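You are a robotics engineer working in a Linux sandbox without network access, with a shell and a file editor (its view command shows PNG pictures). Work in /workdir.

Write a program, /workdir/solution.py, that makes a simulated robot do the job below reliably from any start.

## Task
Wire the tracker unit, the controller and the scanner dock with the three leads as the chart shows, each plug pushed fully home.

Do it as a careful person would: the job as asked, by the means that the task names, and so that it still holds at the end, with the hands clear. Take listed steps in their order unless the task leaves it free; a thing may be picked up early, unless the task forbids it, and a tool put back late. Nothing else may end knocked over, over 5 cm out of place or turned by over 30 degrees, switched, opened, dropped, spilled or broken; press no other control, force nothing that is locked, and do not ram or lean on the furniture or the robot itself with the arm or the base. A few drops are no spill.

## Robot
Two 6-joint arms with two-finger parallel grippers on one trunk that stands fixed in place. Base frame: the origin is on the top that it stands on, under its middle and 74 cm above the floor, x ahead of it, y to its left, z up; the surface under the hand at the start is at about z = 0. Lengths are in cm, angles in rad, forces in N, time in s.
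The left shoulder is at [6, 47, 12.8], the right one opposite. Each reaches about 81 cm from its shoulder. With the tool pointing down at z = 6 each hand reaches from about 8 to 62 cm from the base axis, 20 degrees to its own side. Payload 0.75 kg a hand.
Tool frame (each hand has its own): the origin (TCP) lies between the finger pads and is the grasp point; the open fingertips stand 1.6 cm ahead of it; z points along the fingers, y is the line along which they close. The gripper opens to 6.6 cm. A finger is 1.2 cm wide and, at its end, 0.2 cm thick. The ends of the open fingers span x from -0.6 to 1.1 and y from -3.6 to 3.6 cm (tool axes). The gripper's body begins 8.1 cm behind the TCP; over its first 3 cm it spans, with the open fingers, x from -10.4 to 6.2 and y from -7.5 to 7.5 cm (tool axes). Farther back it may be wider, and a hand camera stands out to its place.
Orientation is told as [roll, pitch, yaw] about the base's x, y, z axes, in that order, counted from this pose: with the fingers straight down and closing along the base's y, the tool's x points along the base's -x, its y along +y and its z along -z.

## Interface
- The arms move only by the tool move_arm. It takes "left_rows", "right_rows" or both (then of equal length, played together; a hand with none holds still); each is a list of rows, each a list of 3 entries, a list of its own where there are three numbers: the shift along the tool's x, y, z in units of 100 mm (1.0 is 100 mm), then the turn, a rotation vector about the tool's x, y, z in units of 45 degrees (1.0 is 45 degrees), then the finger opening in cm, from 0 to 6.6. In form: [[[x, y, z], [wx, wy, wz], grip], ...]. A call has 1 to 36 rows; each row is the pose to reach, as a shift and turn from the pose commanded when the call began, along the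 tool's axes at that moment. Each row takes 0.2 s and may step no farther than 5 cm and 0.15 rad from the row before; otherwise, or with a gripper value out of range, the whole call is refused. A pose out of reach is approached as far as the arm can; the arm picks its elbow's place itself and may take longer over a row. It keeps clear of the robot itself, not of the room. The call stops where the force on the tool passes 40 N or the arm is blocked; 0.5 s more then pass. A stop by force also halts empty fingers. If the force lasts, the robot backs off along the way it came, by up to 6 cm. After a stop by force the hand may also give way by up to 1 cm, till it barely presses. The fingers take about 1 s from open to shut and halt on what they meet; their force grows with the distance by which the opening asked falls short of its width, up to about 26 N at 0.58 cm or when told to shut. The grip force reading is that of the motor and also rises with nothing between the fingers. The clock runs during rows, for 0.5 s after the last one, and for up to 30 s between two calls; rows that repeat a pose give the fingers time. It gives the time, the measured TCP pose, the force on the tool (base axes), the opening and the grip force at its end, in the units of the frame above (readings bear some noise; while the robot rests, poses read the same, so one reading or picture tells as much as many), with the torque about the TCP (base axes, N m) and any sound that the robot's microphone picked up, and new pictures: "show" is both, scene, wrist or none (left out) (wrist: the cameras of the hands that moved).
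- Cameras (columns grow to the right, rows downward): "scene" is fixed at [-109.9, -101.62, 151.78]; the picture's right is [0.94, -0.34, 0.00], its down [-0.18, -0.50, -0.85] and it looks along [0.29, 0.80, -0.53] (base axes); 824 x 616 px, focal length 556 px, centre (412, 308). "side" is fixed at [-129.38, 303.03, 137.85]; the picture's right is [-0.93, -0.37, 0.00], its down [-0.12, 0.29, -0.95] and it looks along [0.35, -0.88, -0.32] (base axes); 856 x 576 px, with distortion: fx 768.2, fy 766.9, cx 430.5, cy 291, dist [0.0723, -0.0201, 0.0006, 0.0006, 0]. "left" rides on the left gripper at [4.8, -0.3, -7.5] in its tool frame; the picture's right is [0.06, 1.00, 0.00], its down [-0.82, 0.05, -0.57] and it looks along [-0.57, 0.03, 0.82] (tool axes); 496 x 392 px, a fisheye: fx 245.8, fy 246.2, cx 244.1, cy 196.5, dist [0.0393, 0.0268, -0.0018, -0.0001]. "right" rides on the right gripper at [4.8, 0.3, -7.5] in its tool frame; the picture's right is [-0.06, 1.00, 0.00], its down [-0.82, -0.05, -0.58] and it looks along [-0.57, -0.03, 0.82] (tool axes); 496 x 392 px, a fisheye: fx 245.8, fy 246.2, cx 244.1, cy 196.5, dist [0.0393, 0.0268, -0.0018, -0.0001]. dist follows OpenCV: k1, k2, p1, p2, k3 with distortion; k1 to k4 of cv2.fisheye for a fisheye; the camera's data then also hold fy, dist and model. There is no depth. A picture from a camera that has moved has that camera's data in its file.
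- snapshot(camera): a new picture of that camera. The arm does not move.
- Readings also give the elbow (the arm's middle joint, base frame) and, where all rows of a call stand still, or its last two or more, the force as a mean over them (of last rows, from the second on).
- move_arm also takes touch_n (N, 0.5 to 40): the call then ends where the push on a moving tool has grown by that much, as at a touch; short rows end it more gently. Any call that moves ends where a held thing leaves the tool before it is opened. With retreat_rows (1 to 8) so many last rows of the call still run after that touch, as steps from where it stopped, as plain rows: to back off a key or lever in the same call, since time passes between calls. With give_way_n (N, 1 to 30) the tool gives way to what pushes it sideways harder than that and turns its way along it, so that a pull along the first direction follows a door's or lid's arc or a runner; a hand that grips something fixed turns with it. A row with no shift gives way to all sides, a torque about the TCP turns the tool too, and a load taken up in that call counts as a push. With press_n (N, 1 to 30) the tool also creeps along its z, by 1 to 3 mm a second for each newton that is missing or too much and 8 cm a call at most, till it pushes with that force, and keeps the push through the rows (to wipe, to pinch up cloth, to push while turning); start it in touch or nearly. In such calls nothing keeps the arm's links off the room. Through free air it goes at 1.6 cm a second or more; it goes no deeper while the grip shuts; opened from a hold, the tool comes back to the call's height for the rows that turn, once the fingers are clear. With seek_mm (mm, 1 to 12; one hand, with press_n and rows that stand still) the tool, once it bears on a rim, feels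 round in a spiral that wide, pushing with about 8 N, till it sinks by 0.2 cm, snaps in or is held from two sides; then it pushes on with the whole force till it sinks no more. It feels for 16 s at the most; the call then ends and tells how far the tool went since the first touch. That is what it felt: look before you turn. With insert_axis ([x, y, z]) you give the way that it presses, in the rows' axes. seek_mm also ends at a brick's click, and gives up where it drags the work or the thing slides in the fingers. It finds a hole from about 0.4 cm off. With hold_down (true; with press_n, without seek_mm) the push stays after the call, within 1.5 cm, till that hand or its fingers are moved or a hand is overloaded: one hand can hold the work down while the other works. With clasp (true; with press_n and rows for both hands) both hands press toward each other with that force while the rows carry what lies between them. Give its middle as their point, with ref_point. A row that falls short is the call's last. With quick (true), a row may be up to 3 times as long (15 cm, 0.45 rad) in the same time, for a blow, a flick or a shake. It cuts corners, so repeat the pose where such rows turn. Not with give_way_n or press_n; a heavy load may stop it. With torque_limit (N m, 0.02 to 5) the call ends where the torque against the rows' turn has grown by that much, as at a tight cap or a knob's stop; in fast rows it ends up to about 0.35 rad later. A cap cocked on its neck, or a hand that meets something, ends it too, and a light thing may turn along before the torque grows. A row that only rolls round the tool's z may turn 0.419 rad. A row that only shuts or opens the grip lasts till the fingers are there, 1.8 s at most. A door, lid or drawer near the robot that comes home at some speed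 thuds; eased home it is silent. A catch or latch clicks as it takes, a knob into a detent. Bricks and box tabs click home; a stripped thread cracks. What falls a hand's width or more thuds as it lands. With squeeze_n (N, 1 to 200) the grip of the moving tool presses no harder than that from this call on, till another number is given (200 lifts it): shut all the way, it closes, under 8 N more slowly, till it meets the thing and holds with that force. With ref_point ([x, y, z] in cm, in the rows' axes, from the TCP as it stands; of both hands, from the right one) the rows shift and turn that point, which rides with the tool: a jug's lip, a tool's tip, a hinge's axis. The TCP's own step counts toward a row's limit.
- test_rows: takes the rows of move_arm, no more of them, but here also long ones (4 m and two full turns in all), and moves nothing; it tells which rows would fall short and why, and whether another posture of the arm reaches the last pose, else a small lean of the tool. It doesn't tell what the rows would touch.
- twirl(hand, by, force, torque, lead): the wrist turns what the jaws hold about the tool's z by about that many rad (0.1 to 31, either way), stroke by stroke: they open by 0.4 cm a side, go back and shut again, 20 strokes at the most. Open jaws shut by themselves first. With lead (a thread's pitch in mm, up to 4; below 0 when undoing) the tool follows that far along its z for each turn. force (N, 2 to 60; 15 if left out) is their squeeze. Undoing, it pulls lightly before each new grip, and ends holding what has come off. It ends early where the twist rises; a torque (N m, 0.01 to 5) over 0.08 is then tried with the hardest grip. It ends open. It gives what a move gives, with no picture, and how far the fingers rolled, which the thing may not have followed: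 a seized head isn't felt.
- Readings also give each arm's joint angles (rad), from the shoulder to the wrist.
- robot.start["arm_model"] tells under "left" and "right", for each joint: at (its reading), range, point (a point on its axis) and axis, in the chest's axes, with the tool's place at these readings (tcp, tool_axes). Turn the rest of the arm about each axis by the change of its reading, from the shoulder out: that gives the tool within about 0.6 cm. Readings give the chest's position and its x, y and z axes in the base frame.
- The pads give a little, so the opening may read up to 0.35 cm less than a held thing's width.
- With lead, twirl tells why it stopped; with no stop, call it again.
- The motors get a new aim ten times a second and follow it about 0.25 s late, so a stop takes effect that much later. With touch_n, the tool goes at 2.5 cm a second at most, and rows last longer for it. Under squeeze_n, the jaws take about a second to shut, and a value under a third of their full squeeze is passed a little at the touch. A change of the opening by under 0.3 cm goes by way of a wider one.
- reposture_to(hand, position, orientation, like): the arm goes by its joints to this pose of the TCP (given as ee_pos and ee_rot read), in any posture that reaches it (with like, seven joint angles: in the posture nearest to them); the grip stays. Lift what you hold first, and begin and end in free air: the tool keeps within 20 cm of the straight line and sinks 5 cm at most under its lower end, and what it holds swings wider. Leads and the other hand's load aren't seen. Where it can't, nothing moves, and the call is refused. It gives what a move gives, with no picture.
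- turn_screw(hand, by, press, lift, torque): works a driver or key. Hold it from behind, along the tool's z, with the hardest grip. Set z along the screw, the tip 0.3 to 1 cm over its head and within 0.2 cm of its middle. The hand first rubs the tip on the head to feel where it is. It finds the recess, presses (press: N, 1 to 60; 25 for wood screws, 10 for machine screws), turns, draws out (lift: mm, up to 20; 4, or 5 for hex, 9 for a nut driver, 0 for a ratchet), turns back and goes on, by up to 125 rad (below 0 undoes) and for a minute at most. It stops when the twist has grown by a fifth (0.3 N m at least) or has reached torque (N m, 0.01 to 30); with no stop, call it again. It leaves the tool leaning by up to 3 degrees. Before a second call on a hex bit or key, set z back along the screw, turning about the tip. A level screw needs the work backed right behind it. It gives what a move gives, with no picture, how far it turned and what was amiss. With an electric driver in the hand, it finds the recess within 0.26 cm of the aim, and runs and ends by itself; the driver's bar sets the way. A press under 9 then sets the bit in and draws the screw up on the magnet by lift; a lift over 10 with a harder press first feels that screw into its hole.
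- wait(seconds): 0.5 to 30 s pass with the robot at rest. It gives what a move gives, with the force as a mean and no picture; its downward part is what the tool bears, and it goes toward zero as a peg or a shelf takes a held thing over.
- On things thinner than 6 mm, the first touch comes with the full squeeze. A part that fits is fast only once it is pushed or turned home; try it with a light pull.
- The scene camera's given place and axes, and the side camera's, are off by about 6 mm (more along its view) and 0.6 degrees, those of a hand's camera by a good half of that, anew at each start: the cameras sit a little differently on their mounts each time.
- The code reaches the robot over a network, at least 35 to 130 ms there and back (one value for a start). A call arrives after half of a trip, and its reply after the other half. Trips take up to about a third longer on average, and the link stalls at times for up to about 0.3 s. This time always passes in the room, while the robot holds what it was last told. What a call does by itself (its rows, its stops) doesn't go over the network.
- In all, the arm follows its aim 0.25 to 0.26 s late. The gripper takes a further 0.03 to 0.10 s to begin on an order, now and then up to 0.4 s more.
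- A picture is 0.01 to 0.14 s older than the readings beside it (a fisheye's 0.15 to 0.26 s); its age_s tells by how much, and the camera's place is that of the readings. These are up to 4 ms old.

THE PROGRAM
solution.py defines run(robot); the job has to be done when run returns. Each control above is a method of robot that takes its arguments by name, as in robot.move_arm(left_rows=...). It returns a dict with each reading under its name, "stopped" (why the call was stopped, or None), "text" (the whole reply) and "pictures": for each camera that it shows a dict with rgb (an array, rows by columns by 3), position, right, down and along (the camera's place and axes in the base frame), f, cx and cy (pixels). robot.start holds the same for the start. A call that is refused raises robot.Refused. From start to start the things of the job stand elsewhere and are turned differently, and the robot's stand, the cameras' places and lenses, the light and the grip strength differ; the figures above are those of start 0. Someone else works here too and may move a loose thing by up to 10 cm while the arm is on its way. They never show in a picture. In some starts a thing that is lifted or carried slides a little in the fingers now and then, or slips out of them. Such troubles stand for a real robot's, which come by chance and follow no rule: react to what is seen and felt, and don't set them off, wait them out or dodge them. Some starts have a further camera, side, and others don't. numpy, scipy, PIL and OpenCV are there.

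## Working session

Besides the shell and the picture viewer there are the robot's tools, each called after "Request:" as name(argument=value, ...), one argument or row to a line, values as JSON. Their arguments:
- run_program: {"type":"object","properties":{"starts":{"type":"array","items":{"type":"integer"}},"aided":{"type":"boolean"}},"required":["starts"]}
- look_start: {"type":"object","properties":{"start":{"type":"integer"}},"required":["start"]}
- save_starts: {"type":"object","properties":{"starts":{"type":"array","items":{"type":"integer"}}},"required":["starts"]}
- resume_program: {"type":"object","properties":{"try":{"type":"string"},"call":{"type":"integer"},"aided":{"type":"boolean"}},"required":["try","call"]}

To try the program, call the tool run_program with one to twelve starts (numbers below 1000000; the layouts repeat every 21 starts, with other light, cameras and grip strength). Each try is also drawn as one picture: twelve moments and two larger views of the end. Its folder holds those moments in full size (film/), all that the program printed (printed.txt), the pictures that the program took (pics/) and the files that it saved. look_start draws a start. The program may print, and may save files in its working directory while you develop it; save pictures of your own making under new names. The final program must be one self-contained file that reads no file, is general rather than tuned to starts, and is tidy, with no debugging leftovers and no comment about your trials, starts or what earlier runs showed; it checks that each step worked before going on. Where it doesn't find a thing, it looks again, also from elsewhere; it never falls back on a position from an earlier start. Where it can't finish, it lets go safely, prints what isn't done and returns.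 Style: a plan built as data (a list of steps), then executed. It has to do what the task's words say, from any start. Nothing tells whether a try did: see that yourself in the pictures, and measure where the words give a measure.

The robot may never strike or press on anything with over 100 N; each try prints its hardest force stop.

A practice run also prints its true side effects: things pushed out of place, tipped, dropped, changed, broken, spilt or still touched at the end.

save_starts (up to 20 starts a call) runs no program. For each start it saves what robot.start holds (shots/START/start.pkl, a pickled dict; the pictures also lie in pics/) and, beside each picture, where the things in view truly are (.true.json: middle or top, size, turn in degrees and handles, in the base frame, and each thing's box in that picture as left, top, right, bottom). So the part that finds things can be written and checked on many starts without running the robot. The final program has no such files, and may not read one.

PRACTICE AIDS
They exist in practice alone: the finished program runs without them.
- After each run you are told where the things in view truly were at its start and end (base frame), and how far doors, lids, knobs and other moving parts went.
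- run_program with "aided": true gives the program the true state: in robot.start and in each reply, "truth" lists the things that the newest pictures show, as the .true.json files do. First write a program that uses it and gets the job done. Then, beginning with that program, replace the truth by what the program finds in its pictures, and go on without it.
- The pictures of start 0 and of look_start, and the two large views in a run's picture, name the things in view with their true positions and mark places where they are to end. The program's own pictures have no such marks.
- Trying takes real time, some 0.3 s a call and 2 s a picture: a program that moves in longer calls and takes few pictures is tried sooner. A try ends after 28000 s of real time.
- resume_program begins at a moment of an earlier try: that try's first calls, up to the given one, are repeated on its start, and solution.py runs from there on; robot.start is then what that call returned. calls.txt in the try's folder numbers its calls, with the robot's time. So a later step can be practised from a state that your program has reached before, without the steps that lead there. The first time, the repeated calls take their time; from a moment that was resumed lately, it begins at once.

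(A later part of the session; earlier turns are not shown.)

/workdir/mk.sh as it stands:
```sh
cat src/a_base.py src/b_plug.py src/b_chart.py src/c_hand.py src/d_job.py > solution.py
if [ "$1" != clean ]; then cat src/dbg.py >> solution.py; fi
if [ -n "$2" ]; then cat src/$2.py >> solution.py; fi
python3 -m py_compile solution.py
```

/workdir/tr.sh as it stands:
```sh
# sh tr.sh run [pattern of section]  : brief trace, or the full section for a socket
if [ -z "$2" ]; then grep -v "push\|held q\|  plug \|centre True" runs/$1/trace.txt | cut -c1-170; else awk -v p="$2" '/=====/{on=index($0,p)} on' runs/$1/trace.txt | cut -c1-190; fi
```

```bash
cd /workdir && for s in 1 2 3 4; do echo "## $s"; grep "DROP\|pinch\|let_go\|out of reach" runs/026_start$s/trace.txt | cut -c1-150 | head -36; done
```

```text
## 1
  44   pinch 1.69 [ 20.62  28.32   2.01   0.22 -16.74 -22.  ] [ 0.9  -0.35  2.15]
  47  DROP 7 0
  66   pinch 1.68 [ 19.67  29.76   1.86   0.3  -17.84 -15.38] [0.22 0.11 2.8 ]
  69  DROP 7 0
  90   pinch 1.69 [ 19.73  30.08   1.65   0.42 -17.75   8.89] [ 0.68 -0.63  0.87]
  93  DROP 10 0
 118   pinch 1.69 [ 19.45  30.97   2.     0.18 -18.11 -35.01] [ 0.01  1.12 -0.56]
 121  DROP 7 0
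 140   pinch 1.68 [ 18.61  29.26   1.92  -0.26 -17.19   7.92] [ 0.03 -0.37  1.16]
 145  DROP 10 1.0
 180   pinch 1.71 [ 18.21  32.3    1.63   0.5  -18.42 -22.65] [ 0.47 -0.86  1.11]
 185  DROP 7 1.0
 214   pinch 1.66 [18.16 32.58  1.96 -0.3   4.61 -5.94] [-0.17  0.69 -0.91]
 241   pinch 1.67 [ 12.16   5.86   1.79   0.1  -18.53 -28.84] [ 0.6  -1.32 -0.64]
 244  DROP 10 0
 265   pinch 1.7 [ 17.51   5.57   1.78  -0.25 -16.07   2.24] [0.72 0.44 1.76]
 268  DROP 4 0
 291   pinch 0.69 [ 14.84   9.07   1.51   0.62 -18.82 -16.1 ] [0.27 2.63 1.04]
 317   pinch 1.72 [ 18.74  11.6    1.73   0.26 -18.94   4.22] [ 0.09 -0.95  2.9 ]
 320  DROP 4 0
 340   pinch 1.73 [ 17.74  11.18   1.88  -0.58 -18.65  31.55] [ 0.05  0.8  -0.58]
 345  DROP 4 1.0
 348     left hand out of reach, approached as far as the arm can: ro ... can: row 1 (row 1: joint 5 at its end (1 is at the shoulder); short by 0.9 c
 348 ===== let_go CAMERA <run_path>.Trouble: the left hand does not reach that far
 350     left hand out of reach, approached as far as the arm can: ro ... can: row 1 (row 1: joint 5 at its end (1 is at the shoulder); short by 1.1 c
 351     left hand out of reach, approached as far as the arm can: ro ... can: row 1 (row 1: joint 5 at its end (1 is at the shoulder); short by 1.8 c
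 351 ===== let_go CAMERA <run_path>.Trouble: the left hand does not reach that far
 353     left hand out of reach, approached as far as the arm can: ro ... can: row 1 (row 1: joint 5 at its end (1 is at the shoulder); short by 1.2 c
 354     left hand out of reach, approached as far as the arm can: ro ... can: row 1 (row 1: joint 5 at its end (1 is at the shoulder); short by 2.1 c
 354 ===== let_go CAMERA <run_path>.Trouble: the left hand does not reach that far
 356     left hand out of reach, approached as far as the arm can: ro ... can: row 1 (row 1: joint 5 at its end (1 is at the shoulder); short by 1.1 c
 357     left hand out of reach, approached as far as the arm can: ro ... can: row 1 (row 1: joint 5 at its end (1 is at the shoulder); short by 1.8 c
## 2
  54   pinch 1.69 [ 13.1   21.15   1.25  -0.12 -19.61  13.6 ] [-0.17  2.47  0.97]
  57  DROP 7 0
  76   pinch 1.67 [ 20.08  19.03   1.84  -0.1  -18.01 -12.  ] [-0.08  0.63  1.83]
  79  DROP 7 0
  98   pinch 1.71 [ 19.85  20.26   1.88  -0.05 -18.06  -9.79] [-0.78  2.76  0.49]
 101  DROP 10 0
 123   pinch 1.7 [ 20.3   19.75   1.85   0.08 -17.87 -37.17] [ 1.32 -3.42 -0.5 ]
 126  DROP 7 0
 149   pinch 1.69 [ 18.64  20.38   1.74  -0.62 -18.78  13.11] [-0.93  1.82  0.89]
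 154  DROP 10 1.0
 178   pinch 1.68 [ 18.54  23.3    1.46  -0.1  -19.77  -0.09] [ 0.88 -1.93  3.04]
 183  DROP 7 1.0
 203   pinch 1.68 [ 17.56  23.37   1.66  -0.89 -19.19  24.53] [ 0.72 -1.18  2.88]
 208  DROP 10 1.0
 229   pinch 1.66 [ 18.56  -1.7    1.97   0.46 -17.85  -1.84] [-0.29 -3.15  0.94]
 232  DROP 7 0
 252   pinch 1.72 [ 18.69  -2.87   1.64  -0.44 -20.05   1.68] [-0.32 -4.15  1.08]
 255  DROP 4 0
 273   pinch 1.7 [ 17.18   1.13   1.53  -0.18 -19.16  11.62] [ 0.2  -1.66  2.57]
 276  DROP 10 0
 296   pinch 1.7 [ 20.02  -1.57   1.89  -0.25 -18.45  32.  ] [ 0.07  0.63 -0.78]
 299  DROP 10 0
 319   pinch 1.71 [ 17.32  -3.3    1.69   0.27 -17.9  -16.  ] [ 0.   -1.9   0.38]
 324     right hand out of reach, approached as far as the arm can: r ...  row 10 (row 10: joint 5 at its end (1 is at the shoulder); short by 0.2 cm 
 324 ===== let_go CAMERA <run_path>.Trouble: the right hand does not reach that far
 338     right hand out of reach, approached as far as the arm can: r ... can: row 2 (row 2: joint 5 at its end (1 is at the shoulder); short by 1.6 c
 339     right hand out of reach, approached as far as the arm can: r ... can: row 1 (row 1: joint 5 at its end (1 is at the shoulder); short by 1.3 c
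 339 ===== let_go CAMERA <run_path>.Trouble: the right hand does not reach that far
 341     right hand out of reach, approached as far as the arm can: r ... can: row 1 (row 1: joint 5 at its end (1 is at the shoulder); short by 1.1 c
 342     right hand out of reach, approached as far as the arm can: r ... can: row 1 (row 1: joint 5 at its end (1 is at the shoulder); short by 1.7 c
 342 ===== let_go CAMERA <run_path>.Trouble: the right hand does not reach that far
 344     right hand out of reach, approached as far as the arm can: r ... can: row 1 (row 1: joint 5 at its end (1 is at the shoulder); short by 1.2 c
 346     right hand out of reach, approached as far as the arm can: r ... can: row 1 (row 1: joint 5 at its end (1 is at the shoulder); short by 1.8 c
## 3
 572   pinch 1.65 [ 20.3   13.23   1.84   0.14 -18.32  17.1 ] [-0.95 -0.36  3.22]
 575  DROP 7 0
 595   pinch 1.68 [ 20.14   9.85   1.74  -0.37 -19.6   18.76] [ 0.53 -1.92  4.69]
 598  DROP 7 0
 618   pinch 1.68 [ 19.63   8.49   1.69   1.18 -19.22 -12.75] [ 0.19 -0.15  2.52]
 621  DROP 10 0
 640   pinch 1.66 [ 20.02   9.08   1.75  -0.06 -19.32  11.84] [ 0.04 -0.23  5.53]
 643  DROP 7 0
 664   pinch 1.67 [ 20.31   9.34   1.9   -0.47 -18.4   37.29] [-0.91  4.52  0.35]
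 669     left hand out of reach, approached as far as the arm can: ro ... n: row 9 (row 9: joint 6 at its end (1 is at the shoulder); short by 0.6 cm 
 669 ===== let_go CAMERA <run_path>.Trouble: the left hand does not reach that far
 698   pinch 1.66 [ 16.52  10.91   1.86  -0.33 -19.54   9.73] [ 0.63 -1.11 -0.81]
 703  DROP 7 1.0
 706     left hand out of reach, approached as far as the arm can: ro ... can: row 1 (row 1: joint 5 at its end (1 is at the shoulder); short by 1.7 c
 706 ===== let_go CAMERA <run_path>.Trouble: the left hand does not reach that far
 708     left hand out of reach, approached as far as the arm can: ro ... can: row 1 (row 1: joint 5 at its end (1 is at the shoulder); short by 1.1 c
 709     left hand out of reach, approached as far as the arm can: ro ... can: row 1 (row 1: joint 5 at its end (1 is at the shoulder); short by 1.9 c
 709 ===== let_go CAMERA <run_path>.Trouble: the left hand does not reach that far
 711     left hand out of reach, approached as far as the arm can: ro ... can: row 1 (row 1: joint 5 at its end (1 is at the shoulder); short by 1.1 c
 712     left hand out of reach, approached as far as the arm can: ro ... can: row 1 (row 1: joint 5 at its end (1 is at the shoulder); short by 2.5 c
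## 4
  51   pinch 1.69 [ 17.59  27.03   2.1    0.5  -17.61  -4.68] [0.54 0.69 1.15]
  54  DROP 7 0
  73   pinch 1.71 [ 21.3   27.14   1.91   0.63 -17.72 -15.08] [ 2.53 -2.33 -0.21]
  76  DROP 7 0
  97   pinch 1.7 [ 19.9   31.08   1.74  -0.08 -18.52  22.04] [0.19 0.28 1.9 ]
 100  DROP 10 0
 118   pinch 1.72 [ 19.47  30.99   1.92   0.04 -17.57 -27.15] [ 0.28  2.   -0.05]
 121  DROP 7 0
 140   pinch 1.68 [ 18.52  27.17   1.68   0.37 -18.15 -25.65] [ 0.03 -0.8   1.65]
 145  DROP 10 1.0
 165   pinch 1.68 [ 19.5   32.37   1.57   0.43 -18.59  -4.6 ] [-1.    2.66  0.37]
 170  DROP 7 1.0
 192   pinch 1.67 [ 18.42  31.58   1.67  -0.66 -18.87  16.64] [ 0.55 -0.34  1.67]
 197  DROP 10 1.0
 217   pinch 1.7 [ 15.99   6.06   1.71  -0.37 -18.55 -15.78] [-0.46 -0.33  2.5 ]
 220  DROP 7 0
 241   pinch 1.68 [ 19.19   7.88   1.85   0.03 -18.22  10.81] [-1.09  3.94  0.16]
 244  DROP 4 0
 263   pinch 1.71 [ 17.61  13.01   1.82  -0.31 -18.36  22.09] [ 0.44 -3.81 -0.19]
 266  DROP 10 0
 289   pinch 1.69 [ 18.5    8.59   1.66  -0.13 -18.36  13.91] [ 0.53 -0.73  3.59]
 292  DROP 10 0
 312   pinch 1.7 [ 17.18   5.64   1.67  -0.43 -18.97   3.78] [ 0.35  0.03 -0.8 ]
 317     left hand out of reach, approached as far as the arm can: ro ... n: row 8 (row 8: joint 6 at its end (1 is at the shoulder); short by 1.0 cm 
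 317 ===== let_go CAMERA <run_path>.Trouble: the left hand does not reach that far
 349   pinch 1.68 [ 16.72   8.38   1.48   0.37 -19.12 -20.54] [ 0.19 -0.61  1.64]
 354  DROP 7 1.0
 357     left hand out of reach, approached as far as the arm can: ro ... can: row 1 (row 1: joint 5 at its end (1 is at the shoulder); short by 1.5 c
 357 ===== let_go CAMERA <run_path>.Trouble: the left hand does not reach that far
 359     left hand out of reach, approached as far as the arm can: ro ... can: row 1 (row 1: joint 5 at its end (1 is at the shoulder); short by 1.1 c
 360     left hand out of reach, approached as far as the arm can: ro ... can: row 1 (row 1: joint 5 at its end (1 is at the shoulder); short by 1.9 c
 360 ===== let_go CAMERA <run_path>.Trouble: the left hand does not reach that far
 362     left hand out of reach, approached as far as the arm can: ro ... can: row 1 (row 1: joint 5 at its end (1 is at the shoulder); short by 1.1 c
 363     left hand out of reach, approached as far as the arm can: ro ... can: row 1 (row 1: joint 5 at its end (1 is at the shoulder); short by 2.0 c
```

```bash
cd /workdir && head -40 runs/026_start3/trace.txt | cut -c1-200; sh tr.sh 019_start3 | head -30
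```

```text
  18 units [array([27.99, 36.9 ,  0.28]), array([28.14,  5.72,  0.25]), array([ 28.26, -25.44,   0.19])] [array([ 4.65, -0.32, -7.4 ]), array([ 4.69,  0.49, -7.68])]
  21 wiring {'SYNC': 'yellow', 'DATA': 'blue', 'CAMERA': 'blue', 'SENSOR': 'green', 'POWER': 'green', 'TRIGGER': 'yellow'}
  30 search () {'DATA': array([14.47, 36.3 , 15.69]), 'CAMERA': array([21.81, 13.76, 17.82]), 'SENSOR': array([ 7.59,  8.57, 20.05]), 'POWER': array([ 14.59, -13.66,  19.08]), 'SYNC': array([22.4 , 41
  30 ===== drop 0 DATA
  33   plug [14.72 36.72  0.38  0.    0.82 18.27] loc 89 tool [19.2  32.95 13.79 -0.42 11.24 -0.98]
 103  grasp none (0.8,)
 103 ===== drop 1 DATA
 105   plug [14.77 36.72  0.42  0.   -0.13 17.58] loc 95 tool [19.14 33.45 14.01 -0.8  11.27 -0.17]
 177  grasp none (0.8,)
 177 ===== drop 2 DATA
 179   plug [14.78 36.74  0.42  0.   -0.63 17.53] loc 98 tool [19.09 33.47 13.84  0.07 11.68  0.17]
 255  grasp none (0.8,)
 255 ===== drop 3 DATA
 257   plug [14.76 36.74  0.39  0.    0.01 17.51] loc 94 tool [19.21 33.39 14.21 -0.48 11.03 -0.09]
 328  grasp none (0.8,)
 328 ===== drop 4 DATA
 330   plug [14.75 36.75  0.36  0.   -0.03 17.64] loc 95 tool [19.21 33.38 13.99  0.1  11.4  -0.  ]
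 400  grasp none (0.8,)
 400 ===== drop 5 DATA
 402   plug [14.75 36.73  0.36  0.    0.44 17.8 ] loc 98 tool [19.23 33.39 14.22 -0.25 11.39  0.44]
 478  grasp none (0.8,)
 478 ===== drop 6 DATA
 480   plug [14.76 36.75  0.36  0.    0.21 17.75] loc 98 tool [19.1  33.36 13.92  0.19 11.8  -0.01]
 553  grasp none (0.8,)
 553 ===== drop 7 CAMERA
 555   plug [21.83 13.73  0.62  0.   -1.75 17.16] loc 102 tool [23.37 13.51 13.72 -0.16 11.44 -0.51]
 557  grasp (0.8,) left [ 20.13  13.2    1.73   0.   -18.94  17.16] along -1.7 open 4.0 room 9.4 None
 559   plug [21.89 13.77  0.63  0.    0.18 16.65] loc 102 tool [ 20.04  12.92   8.91   0.82 -18.9   15.96]
 564   plug [21.96 13.76  0.71  0.   -0.89 17.23] loc 63 tool [ 20.39  13.27   4.71   0.5  -16.52  16.81]
 571   centre True [21.99 13.78  0.73  0.   -0.77 17.2 ] q 1.00 off [ 0.07  0.    0.05 -0.25  0.18  0.04] F [-1.84  0.03  3.57]
 572   pinch 1.65 [ 20.3   13.23   1.84   0.14 -18.32  17.1 ] [-0.95 -0.36  3.22]
 575  DROP 7 0
 579 ===== drop 8 CAMERA
 581   plug [21.77 10.61  0.53  0.   -1.25 19.19] loc 102 tool [22.6   7.08 14.27 -1.45 10.96  0.11]
 583  grasp (0.8,) left [ 20.1   10.02   1.66   0.   -18.44  19.19] along -1.7 open 4.0 room 7.8 None
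 585   plug [21.84 10.57  0.66 -0.   -1.45 18.13] loc 127 tool [ 20.    10.04   8.78  -0.06 -18.86  19.09]
 590   plug [21.88 10.55  0.66 -0.   -2.12 18.49] loc 91 tool [ 20.05  10.09   4.51   0.15 -19.11  17.84]
 594   centre True [21.91 10.5   0.66  0.   -1.69 18.9 ] q 0.99 off [ 0.03  0.04  0.04 -0.13  0.78  0.24] F [ 0.9  -1.07  2.16]
 595   pinch 1.68 [ 20.14   9.85   1.74  -0.37 -19.6   18.76] [ 0.53 -1.92  4.69]
 598  DROP 7 0
  18 units [array([27.95, 36.9 ,  0.29]), array([28.12,  5.73,  0.28]), array([ 28.25, -25.42,   0.22])] [array([ 4.65, -0.32, -7.4 ]), array([ 4.69,  0.49, -7.68])]
  21 wiring {'SYNC': 'yellow', 'DATA': 'blue', 'CAMERA': 'blue', 'SENSOR': 'green', 'POWER': 'green', 'TRIGGER': 'yellow'}
  30 search () {'DATA': array([14.41, 36.33, 16.24]), 'CAMERA': array([21.81, 13.75, 17.64]), 'SENSOR': array([ 7.45,  8.66, 19.58]), 'POWER': array([ 14.53, -13.65,  19.
  30 ===== connect SENSOR () {} t=61
  58  grasp left [ -0.   -17.19 -22.92] along -1.4 open 3.7 None
  80   pinch 1.43
 104    SOUND snap
 108    STOPPED stopped in row 4 (left hand): the arm was blocked; the commanded pose is now the measured one
 108 ===== let_go SENSOR <run_path>.Trouble: stopped in row 4 (left hand): the arm was blocked; the commanded pose is now the measured one
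 109    SOUND pop
 116   laid [ 21.16  -4.69  13.49   0.33 -18.04   0.17] [ 0.17  0.11 -1.86]
 117 ===== connect POWER () {} t=178
 121  grasp right [  0.   -17.19   0.  ] along -1.7 open 4.0 None
 130   pinch 1.45
 150    SOUND snap
 157   short 0.0 q 1.00 loc 62 [-0.    0.01 -0.    0.61  1.83  0.13]
 158 ===== connect CAMERA () {} t=247
 162  grasp left [  0.   -17.19   0.  ] along -1.7 open 4.0 None
 182   pinch 1.69
 204    SOUND snap
 211   short -0.02 q 1.00 loc 92 [ 0.02  0.06 -0.02 -0.53  0.27  0.01]
 212 ===== connect DATA () {} t=332
 219  grasp left [  0.   -31.51  22.92] along -5.0 open 4.9 [21.98 31.12 28.94]
 231    STOPPED stopped in row 3 (left hand): the force on the tool passed its limit at 44 N (the readings are from after the stop); the commanded pose is now the measure
 231 ===== let_go DATA <run_path>.Trouble: stopped in row 3 (left hand): the force on the tool passed its limit at 44 N (the readings are from after the stop); the comman
 233 ===== connect SYNC () {} t=362
 239  grasp left [  0.   -17.19   0.  ] along 2.4 open 4.0 [19.99 28.61  0.29]
 248   pinch 0.49
 255   laid [ 22.51  28.49  14.19  -0.88 -16.91   1.65] [-0.57 -0.02 -2.65]
 258  grasp left [  0.   -17.19   0.  ] along -1.7 open 4.0 None
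```

```bash
cd /workdir && sh mk.sh clean && awk 'length>105{print FILENAME":"FNR": "length": "$0}' src/[a-d]_*.py; python3 -m pyflakes solution.py 2>&1 | head; python3 - <<'E'
import ast,re,collections
s=open('/workdir/solution.py').read(); t=ast.parse(s)
names=set()
for n in ast.walk(t):
    if isinstance(n,(ast.FunctionDef,ast.ClassDef)): names.add(n.name)
    if isinstance(n,ast.Name) and isinstance(n.ctx,ast.Store): names.add(n.id)
    if isinstance(n,ast.alias): names.add(n.asname or n.name)
    if isinstance(n,ast.arg): names.add(n.arg)
print([n for n in names if len(re.findall(r'\b'+n+r'\b',s))<2])
E
```

```text
src/a_base.py:470: 108:         fall = sample(gray, pixels + shifts - 1.5 * normals) - sample(gray, pixels + shifts + 1.5 * normals)
src/a_base.py:472: 115:         goal, points = pixels + shifts[np.argmax(score)], self._face_points()[self._visible_edges(view, hidden)[1]]
src/b_plug.py:91: 112:         parts = [edges(lead.body, 80, coarse if reach > 2 else fine, covered(view, moved(x), lead.boot), reach)]
src/b_plug.py:99: 111:         x = robust_fit(lambda v: offsets(v) * weight / 0.4, x, lambda v: v / spread * max(1, reach / 2), reach)
src/b_plug.py:146: 107:                    for dx in (-0.5, 0, 0.5) for dy in (-0.5, 0, 0.5) for yaw in np.arange(32) * np.pi / 16]
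src/c_hand.py:65: 106:             joints = joints + np.clip(np.linalg.lstsq(J, twist_between(now, T), rcond=1e-4)[0], -0.3, 0.3)
src/c_hand.py:190: 109:         count = int(max(np.linalg.norm(places[1] - places[0]) / 2.5, np.ptp(angles, axis=0).max() / 0.1)) + 1
src/c_hand.py:193: 113:             position, least, lean = ((1 - share) * ends[0] + share * ends[1] for ends in (places, radii, angles))
src/c_hand.py:221: 108:         shake = [nudged(T, J @ (lead + k * PLAY)) for k in (1.5, -1.3, 1.1, -0.9, 0.7, 0) for _ in range(2)]
src/d_job.py:56: 108:             hidden = hidden | covered(view, self.bench.socket(name), LEADS[colour].body, LEADS[colour].boot)
src/d_job.py:123: 107:                     sightings[colour] += [(share - 0.02 * np.linalg.norm(T[:3, 3] - view.camera[:3, 3]), T)
src/d_job.py:188: 121:         if self.bench.locate(view, HAND_SPREAD, self.masked(view) | covered(view, plug, lead.body, lead.pin, lead.boot)):
src/d_job.py:225: 107:         for x, y, turn in product(np.arange(-20, -5, 2.0), np.arange(-18, 19, 2.0), (0, 0.5, -0.5, 1, -1)):
src/d_job.py:246: 110:         for (frame, along, site_cost), skew, width in product(sites, (0, 0.4, -0.4, 0.75, -0.75), (4.0, 2.9)):
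src/d_job.py:258: 109:                     options.append((cost, Grasp(hand, frame, tool, grasp_pose(pitch, along, flip), opening)))
src/d_job.py:277: 113:         other = {-0.7: 0.5, -2.7: 0.5, 0.8: 1.5, max(0.8, LEADS[self.wiring[name]].length - 0.6): 1.5, -3.7: 1.5}
src/d_job.py:308: 109:             ends = [pose(plug[:3, 3] + way + slack * unit_vectors(way), grasp.frame[:3, :3]) for way in ways]
src/d_job.py:327: 111:             ends = [shifted(end, toward(end, anchor) * max(0, distance(end, anchor) - length)) for end in ends]
python3.13: No module named pyflakes
[]
```

```bash
cd /workdir && awk 'length>100 && length<=105{print FILENAME":"FNR": "length": "$0}' src/[a-d]_*.py
```

```text
src/a_base.py:257: 103:     shifts = np.array(list(product(*(np.arange(-span, span + 0.01, 0.1) for span in (0.9, 0.9, 1.4)))))
src/a_base.py:297: 101:             rows += [(0, y + a * np.cos(t), SOCKET_HEIGHT + b * np.sin(t), -np.cos(t), -np.sin(t), 1)
src/a_base.py:316: 102:             hole = max((contours[j] for j in np.flatnonzero(tree[0, :, 3] == i)), key=cv2.contourArea)
src/a_base.py:381: 103:         out = np.array([np.abs(place(inverse(T), world) - middle) - half for T, middle, half in boxes])
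src/a_base.py:397: 101:             pairs += [(unit, point, view, pixel) for view, _, row in matches for point, pixel in row]
src/a_base.py:407: 105:                 rows += [own / ([0.8] * 3 + [0.1] * 3), np.diff(own, axis=0) / ([0.3] * 3 + [0.015] * 3)]
src/a_base.py:419: 103:         x = robust_fit(misses, np.r_[np.ravel(guesses), np.zeros(6 * len(views))], prior, 10, rounds=5)
src/a_base.py:423: 102:                      for view, own in zip(views, marks) for unit in UNITS for _, pixel, _ in own[unit]
src/a_base.py:450: 101:         keep = np.flatnonzero(view.shows(pixels, hidden) & (facing > 0.3) & (distance < 90 * facing))
src/a_base.py:460: 102:         return np.sum((view.project(self._face_points()[index]) - found) * normals, 1) * weight / 0.25
src/b_chart.py:8: 101:     z, y = np.meshgrid(np.arange(38, 4, -CHART_CELL), np.arange(38, -38, -CHART_CELL), indexing="ij")
src/b_plug.py:19: 102: ROUND_BOOT, SQUARE_BOOT = rings((-3.095, 0.417), (-4.17, 0.29)), rings((-3.005, 0.432), (-4.2, 0.292))
src/b_plug.py:94: 104:             behind = covered(view, moved(x), CABLE_END, *([] if from_behind else [lead.body]), margin=0)
src/b_plug.py:141: 102:     around = [(x, y, 0) for x in (-2.7, -1.5, -0.3) for y in (-1.4, 1.4)] + [(0.6, 0, 0), (1.2, 0, 0)]
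src/c_hand.py:59: 102:         T = T @ pose(model["tcp"], Rotation.from_matrix(np.transpose(model["tool_axes"])).as_matrix())
src/c_hand.py:157: 101:             if self.rests_on_something or np.linalg.norm(self.tool[:3, 3] - goal[:3, 3]) < tolerance:
src/c_hand.py:180: 101:         """Roughly how far the hand at this pose stays from the arm's own base and from the trunk."""
src/c_hand.py:182: 104:         columns = ((self.shoulder, 11, 8.7), ((0, 0), 6, 4), ((0, 0), 2.5, np.inf))  # axis, radius, top
src/c_hand.py:183: 101:         return min(np.maximum(np.hypot(*(points[:, :2] - axis).T) - radius, points[:, 2] - top).min()
src/c_hand.py:188: 105:         places, angles = np.array([start[:3, 3], goal[:3, 3]]), np.array([lean_of(start), lean_of(goal)])
src/d_job.py:126: 103:             self.assign(colour, [T for _, T in sorted(sightings[colour], key=lambda entry: -entry[0])])
src/d_job.py:129: 102:         """Gives each empty socket of a lead the nearer of its plugs; the best sightings are first."""
src/d_job.py:138: 104:         costs = np.reshape([distance(self.bench.socket(name), T) ** 2 for name in empty for T in plugs],
src/d_job.py:175: 102:         """Measures how the plug lies in the fingers; returns its tip's place in the socket's axes."""
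src/d_job.py:281: 101:             sites = [(plug, *site) for site in (working if direct else {**working, **other}).items()]
src/d_job.py:320: 104:         pieces = [piece for piece in cable_pieces(self.clutter[colour]) if distance(piece, anchor) > 10]
src/d_job.py:380: 105:         amounts = [self.littered(place(frame, box_points((-1, 1), (y - 0.2, y + 0.2), (0, 0))), [colour])
src/d_job.py:526: 104:                            self.hand.raised(shifted(tool, (-1.2 * near, 0, 3)), SAFE_HEIGHT), speed=1.5)
src/d_job.py:609: 104:                 hand.lower(shifted(hand.tool, (0, 0, min(0, 1.2 - (hand.tool @ self.hold)[2, 3]))), 0.4)
src/d_job.py:676: 103:     missing = [name for name in job.wiring if name not in job.bench.plugged] if job.wiring else ["all"]
```

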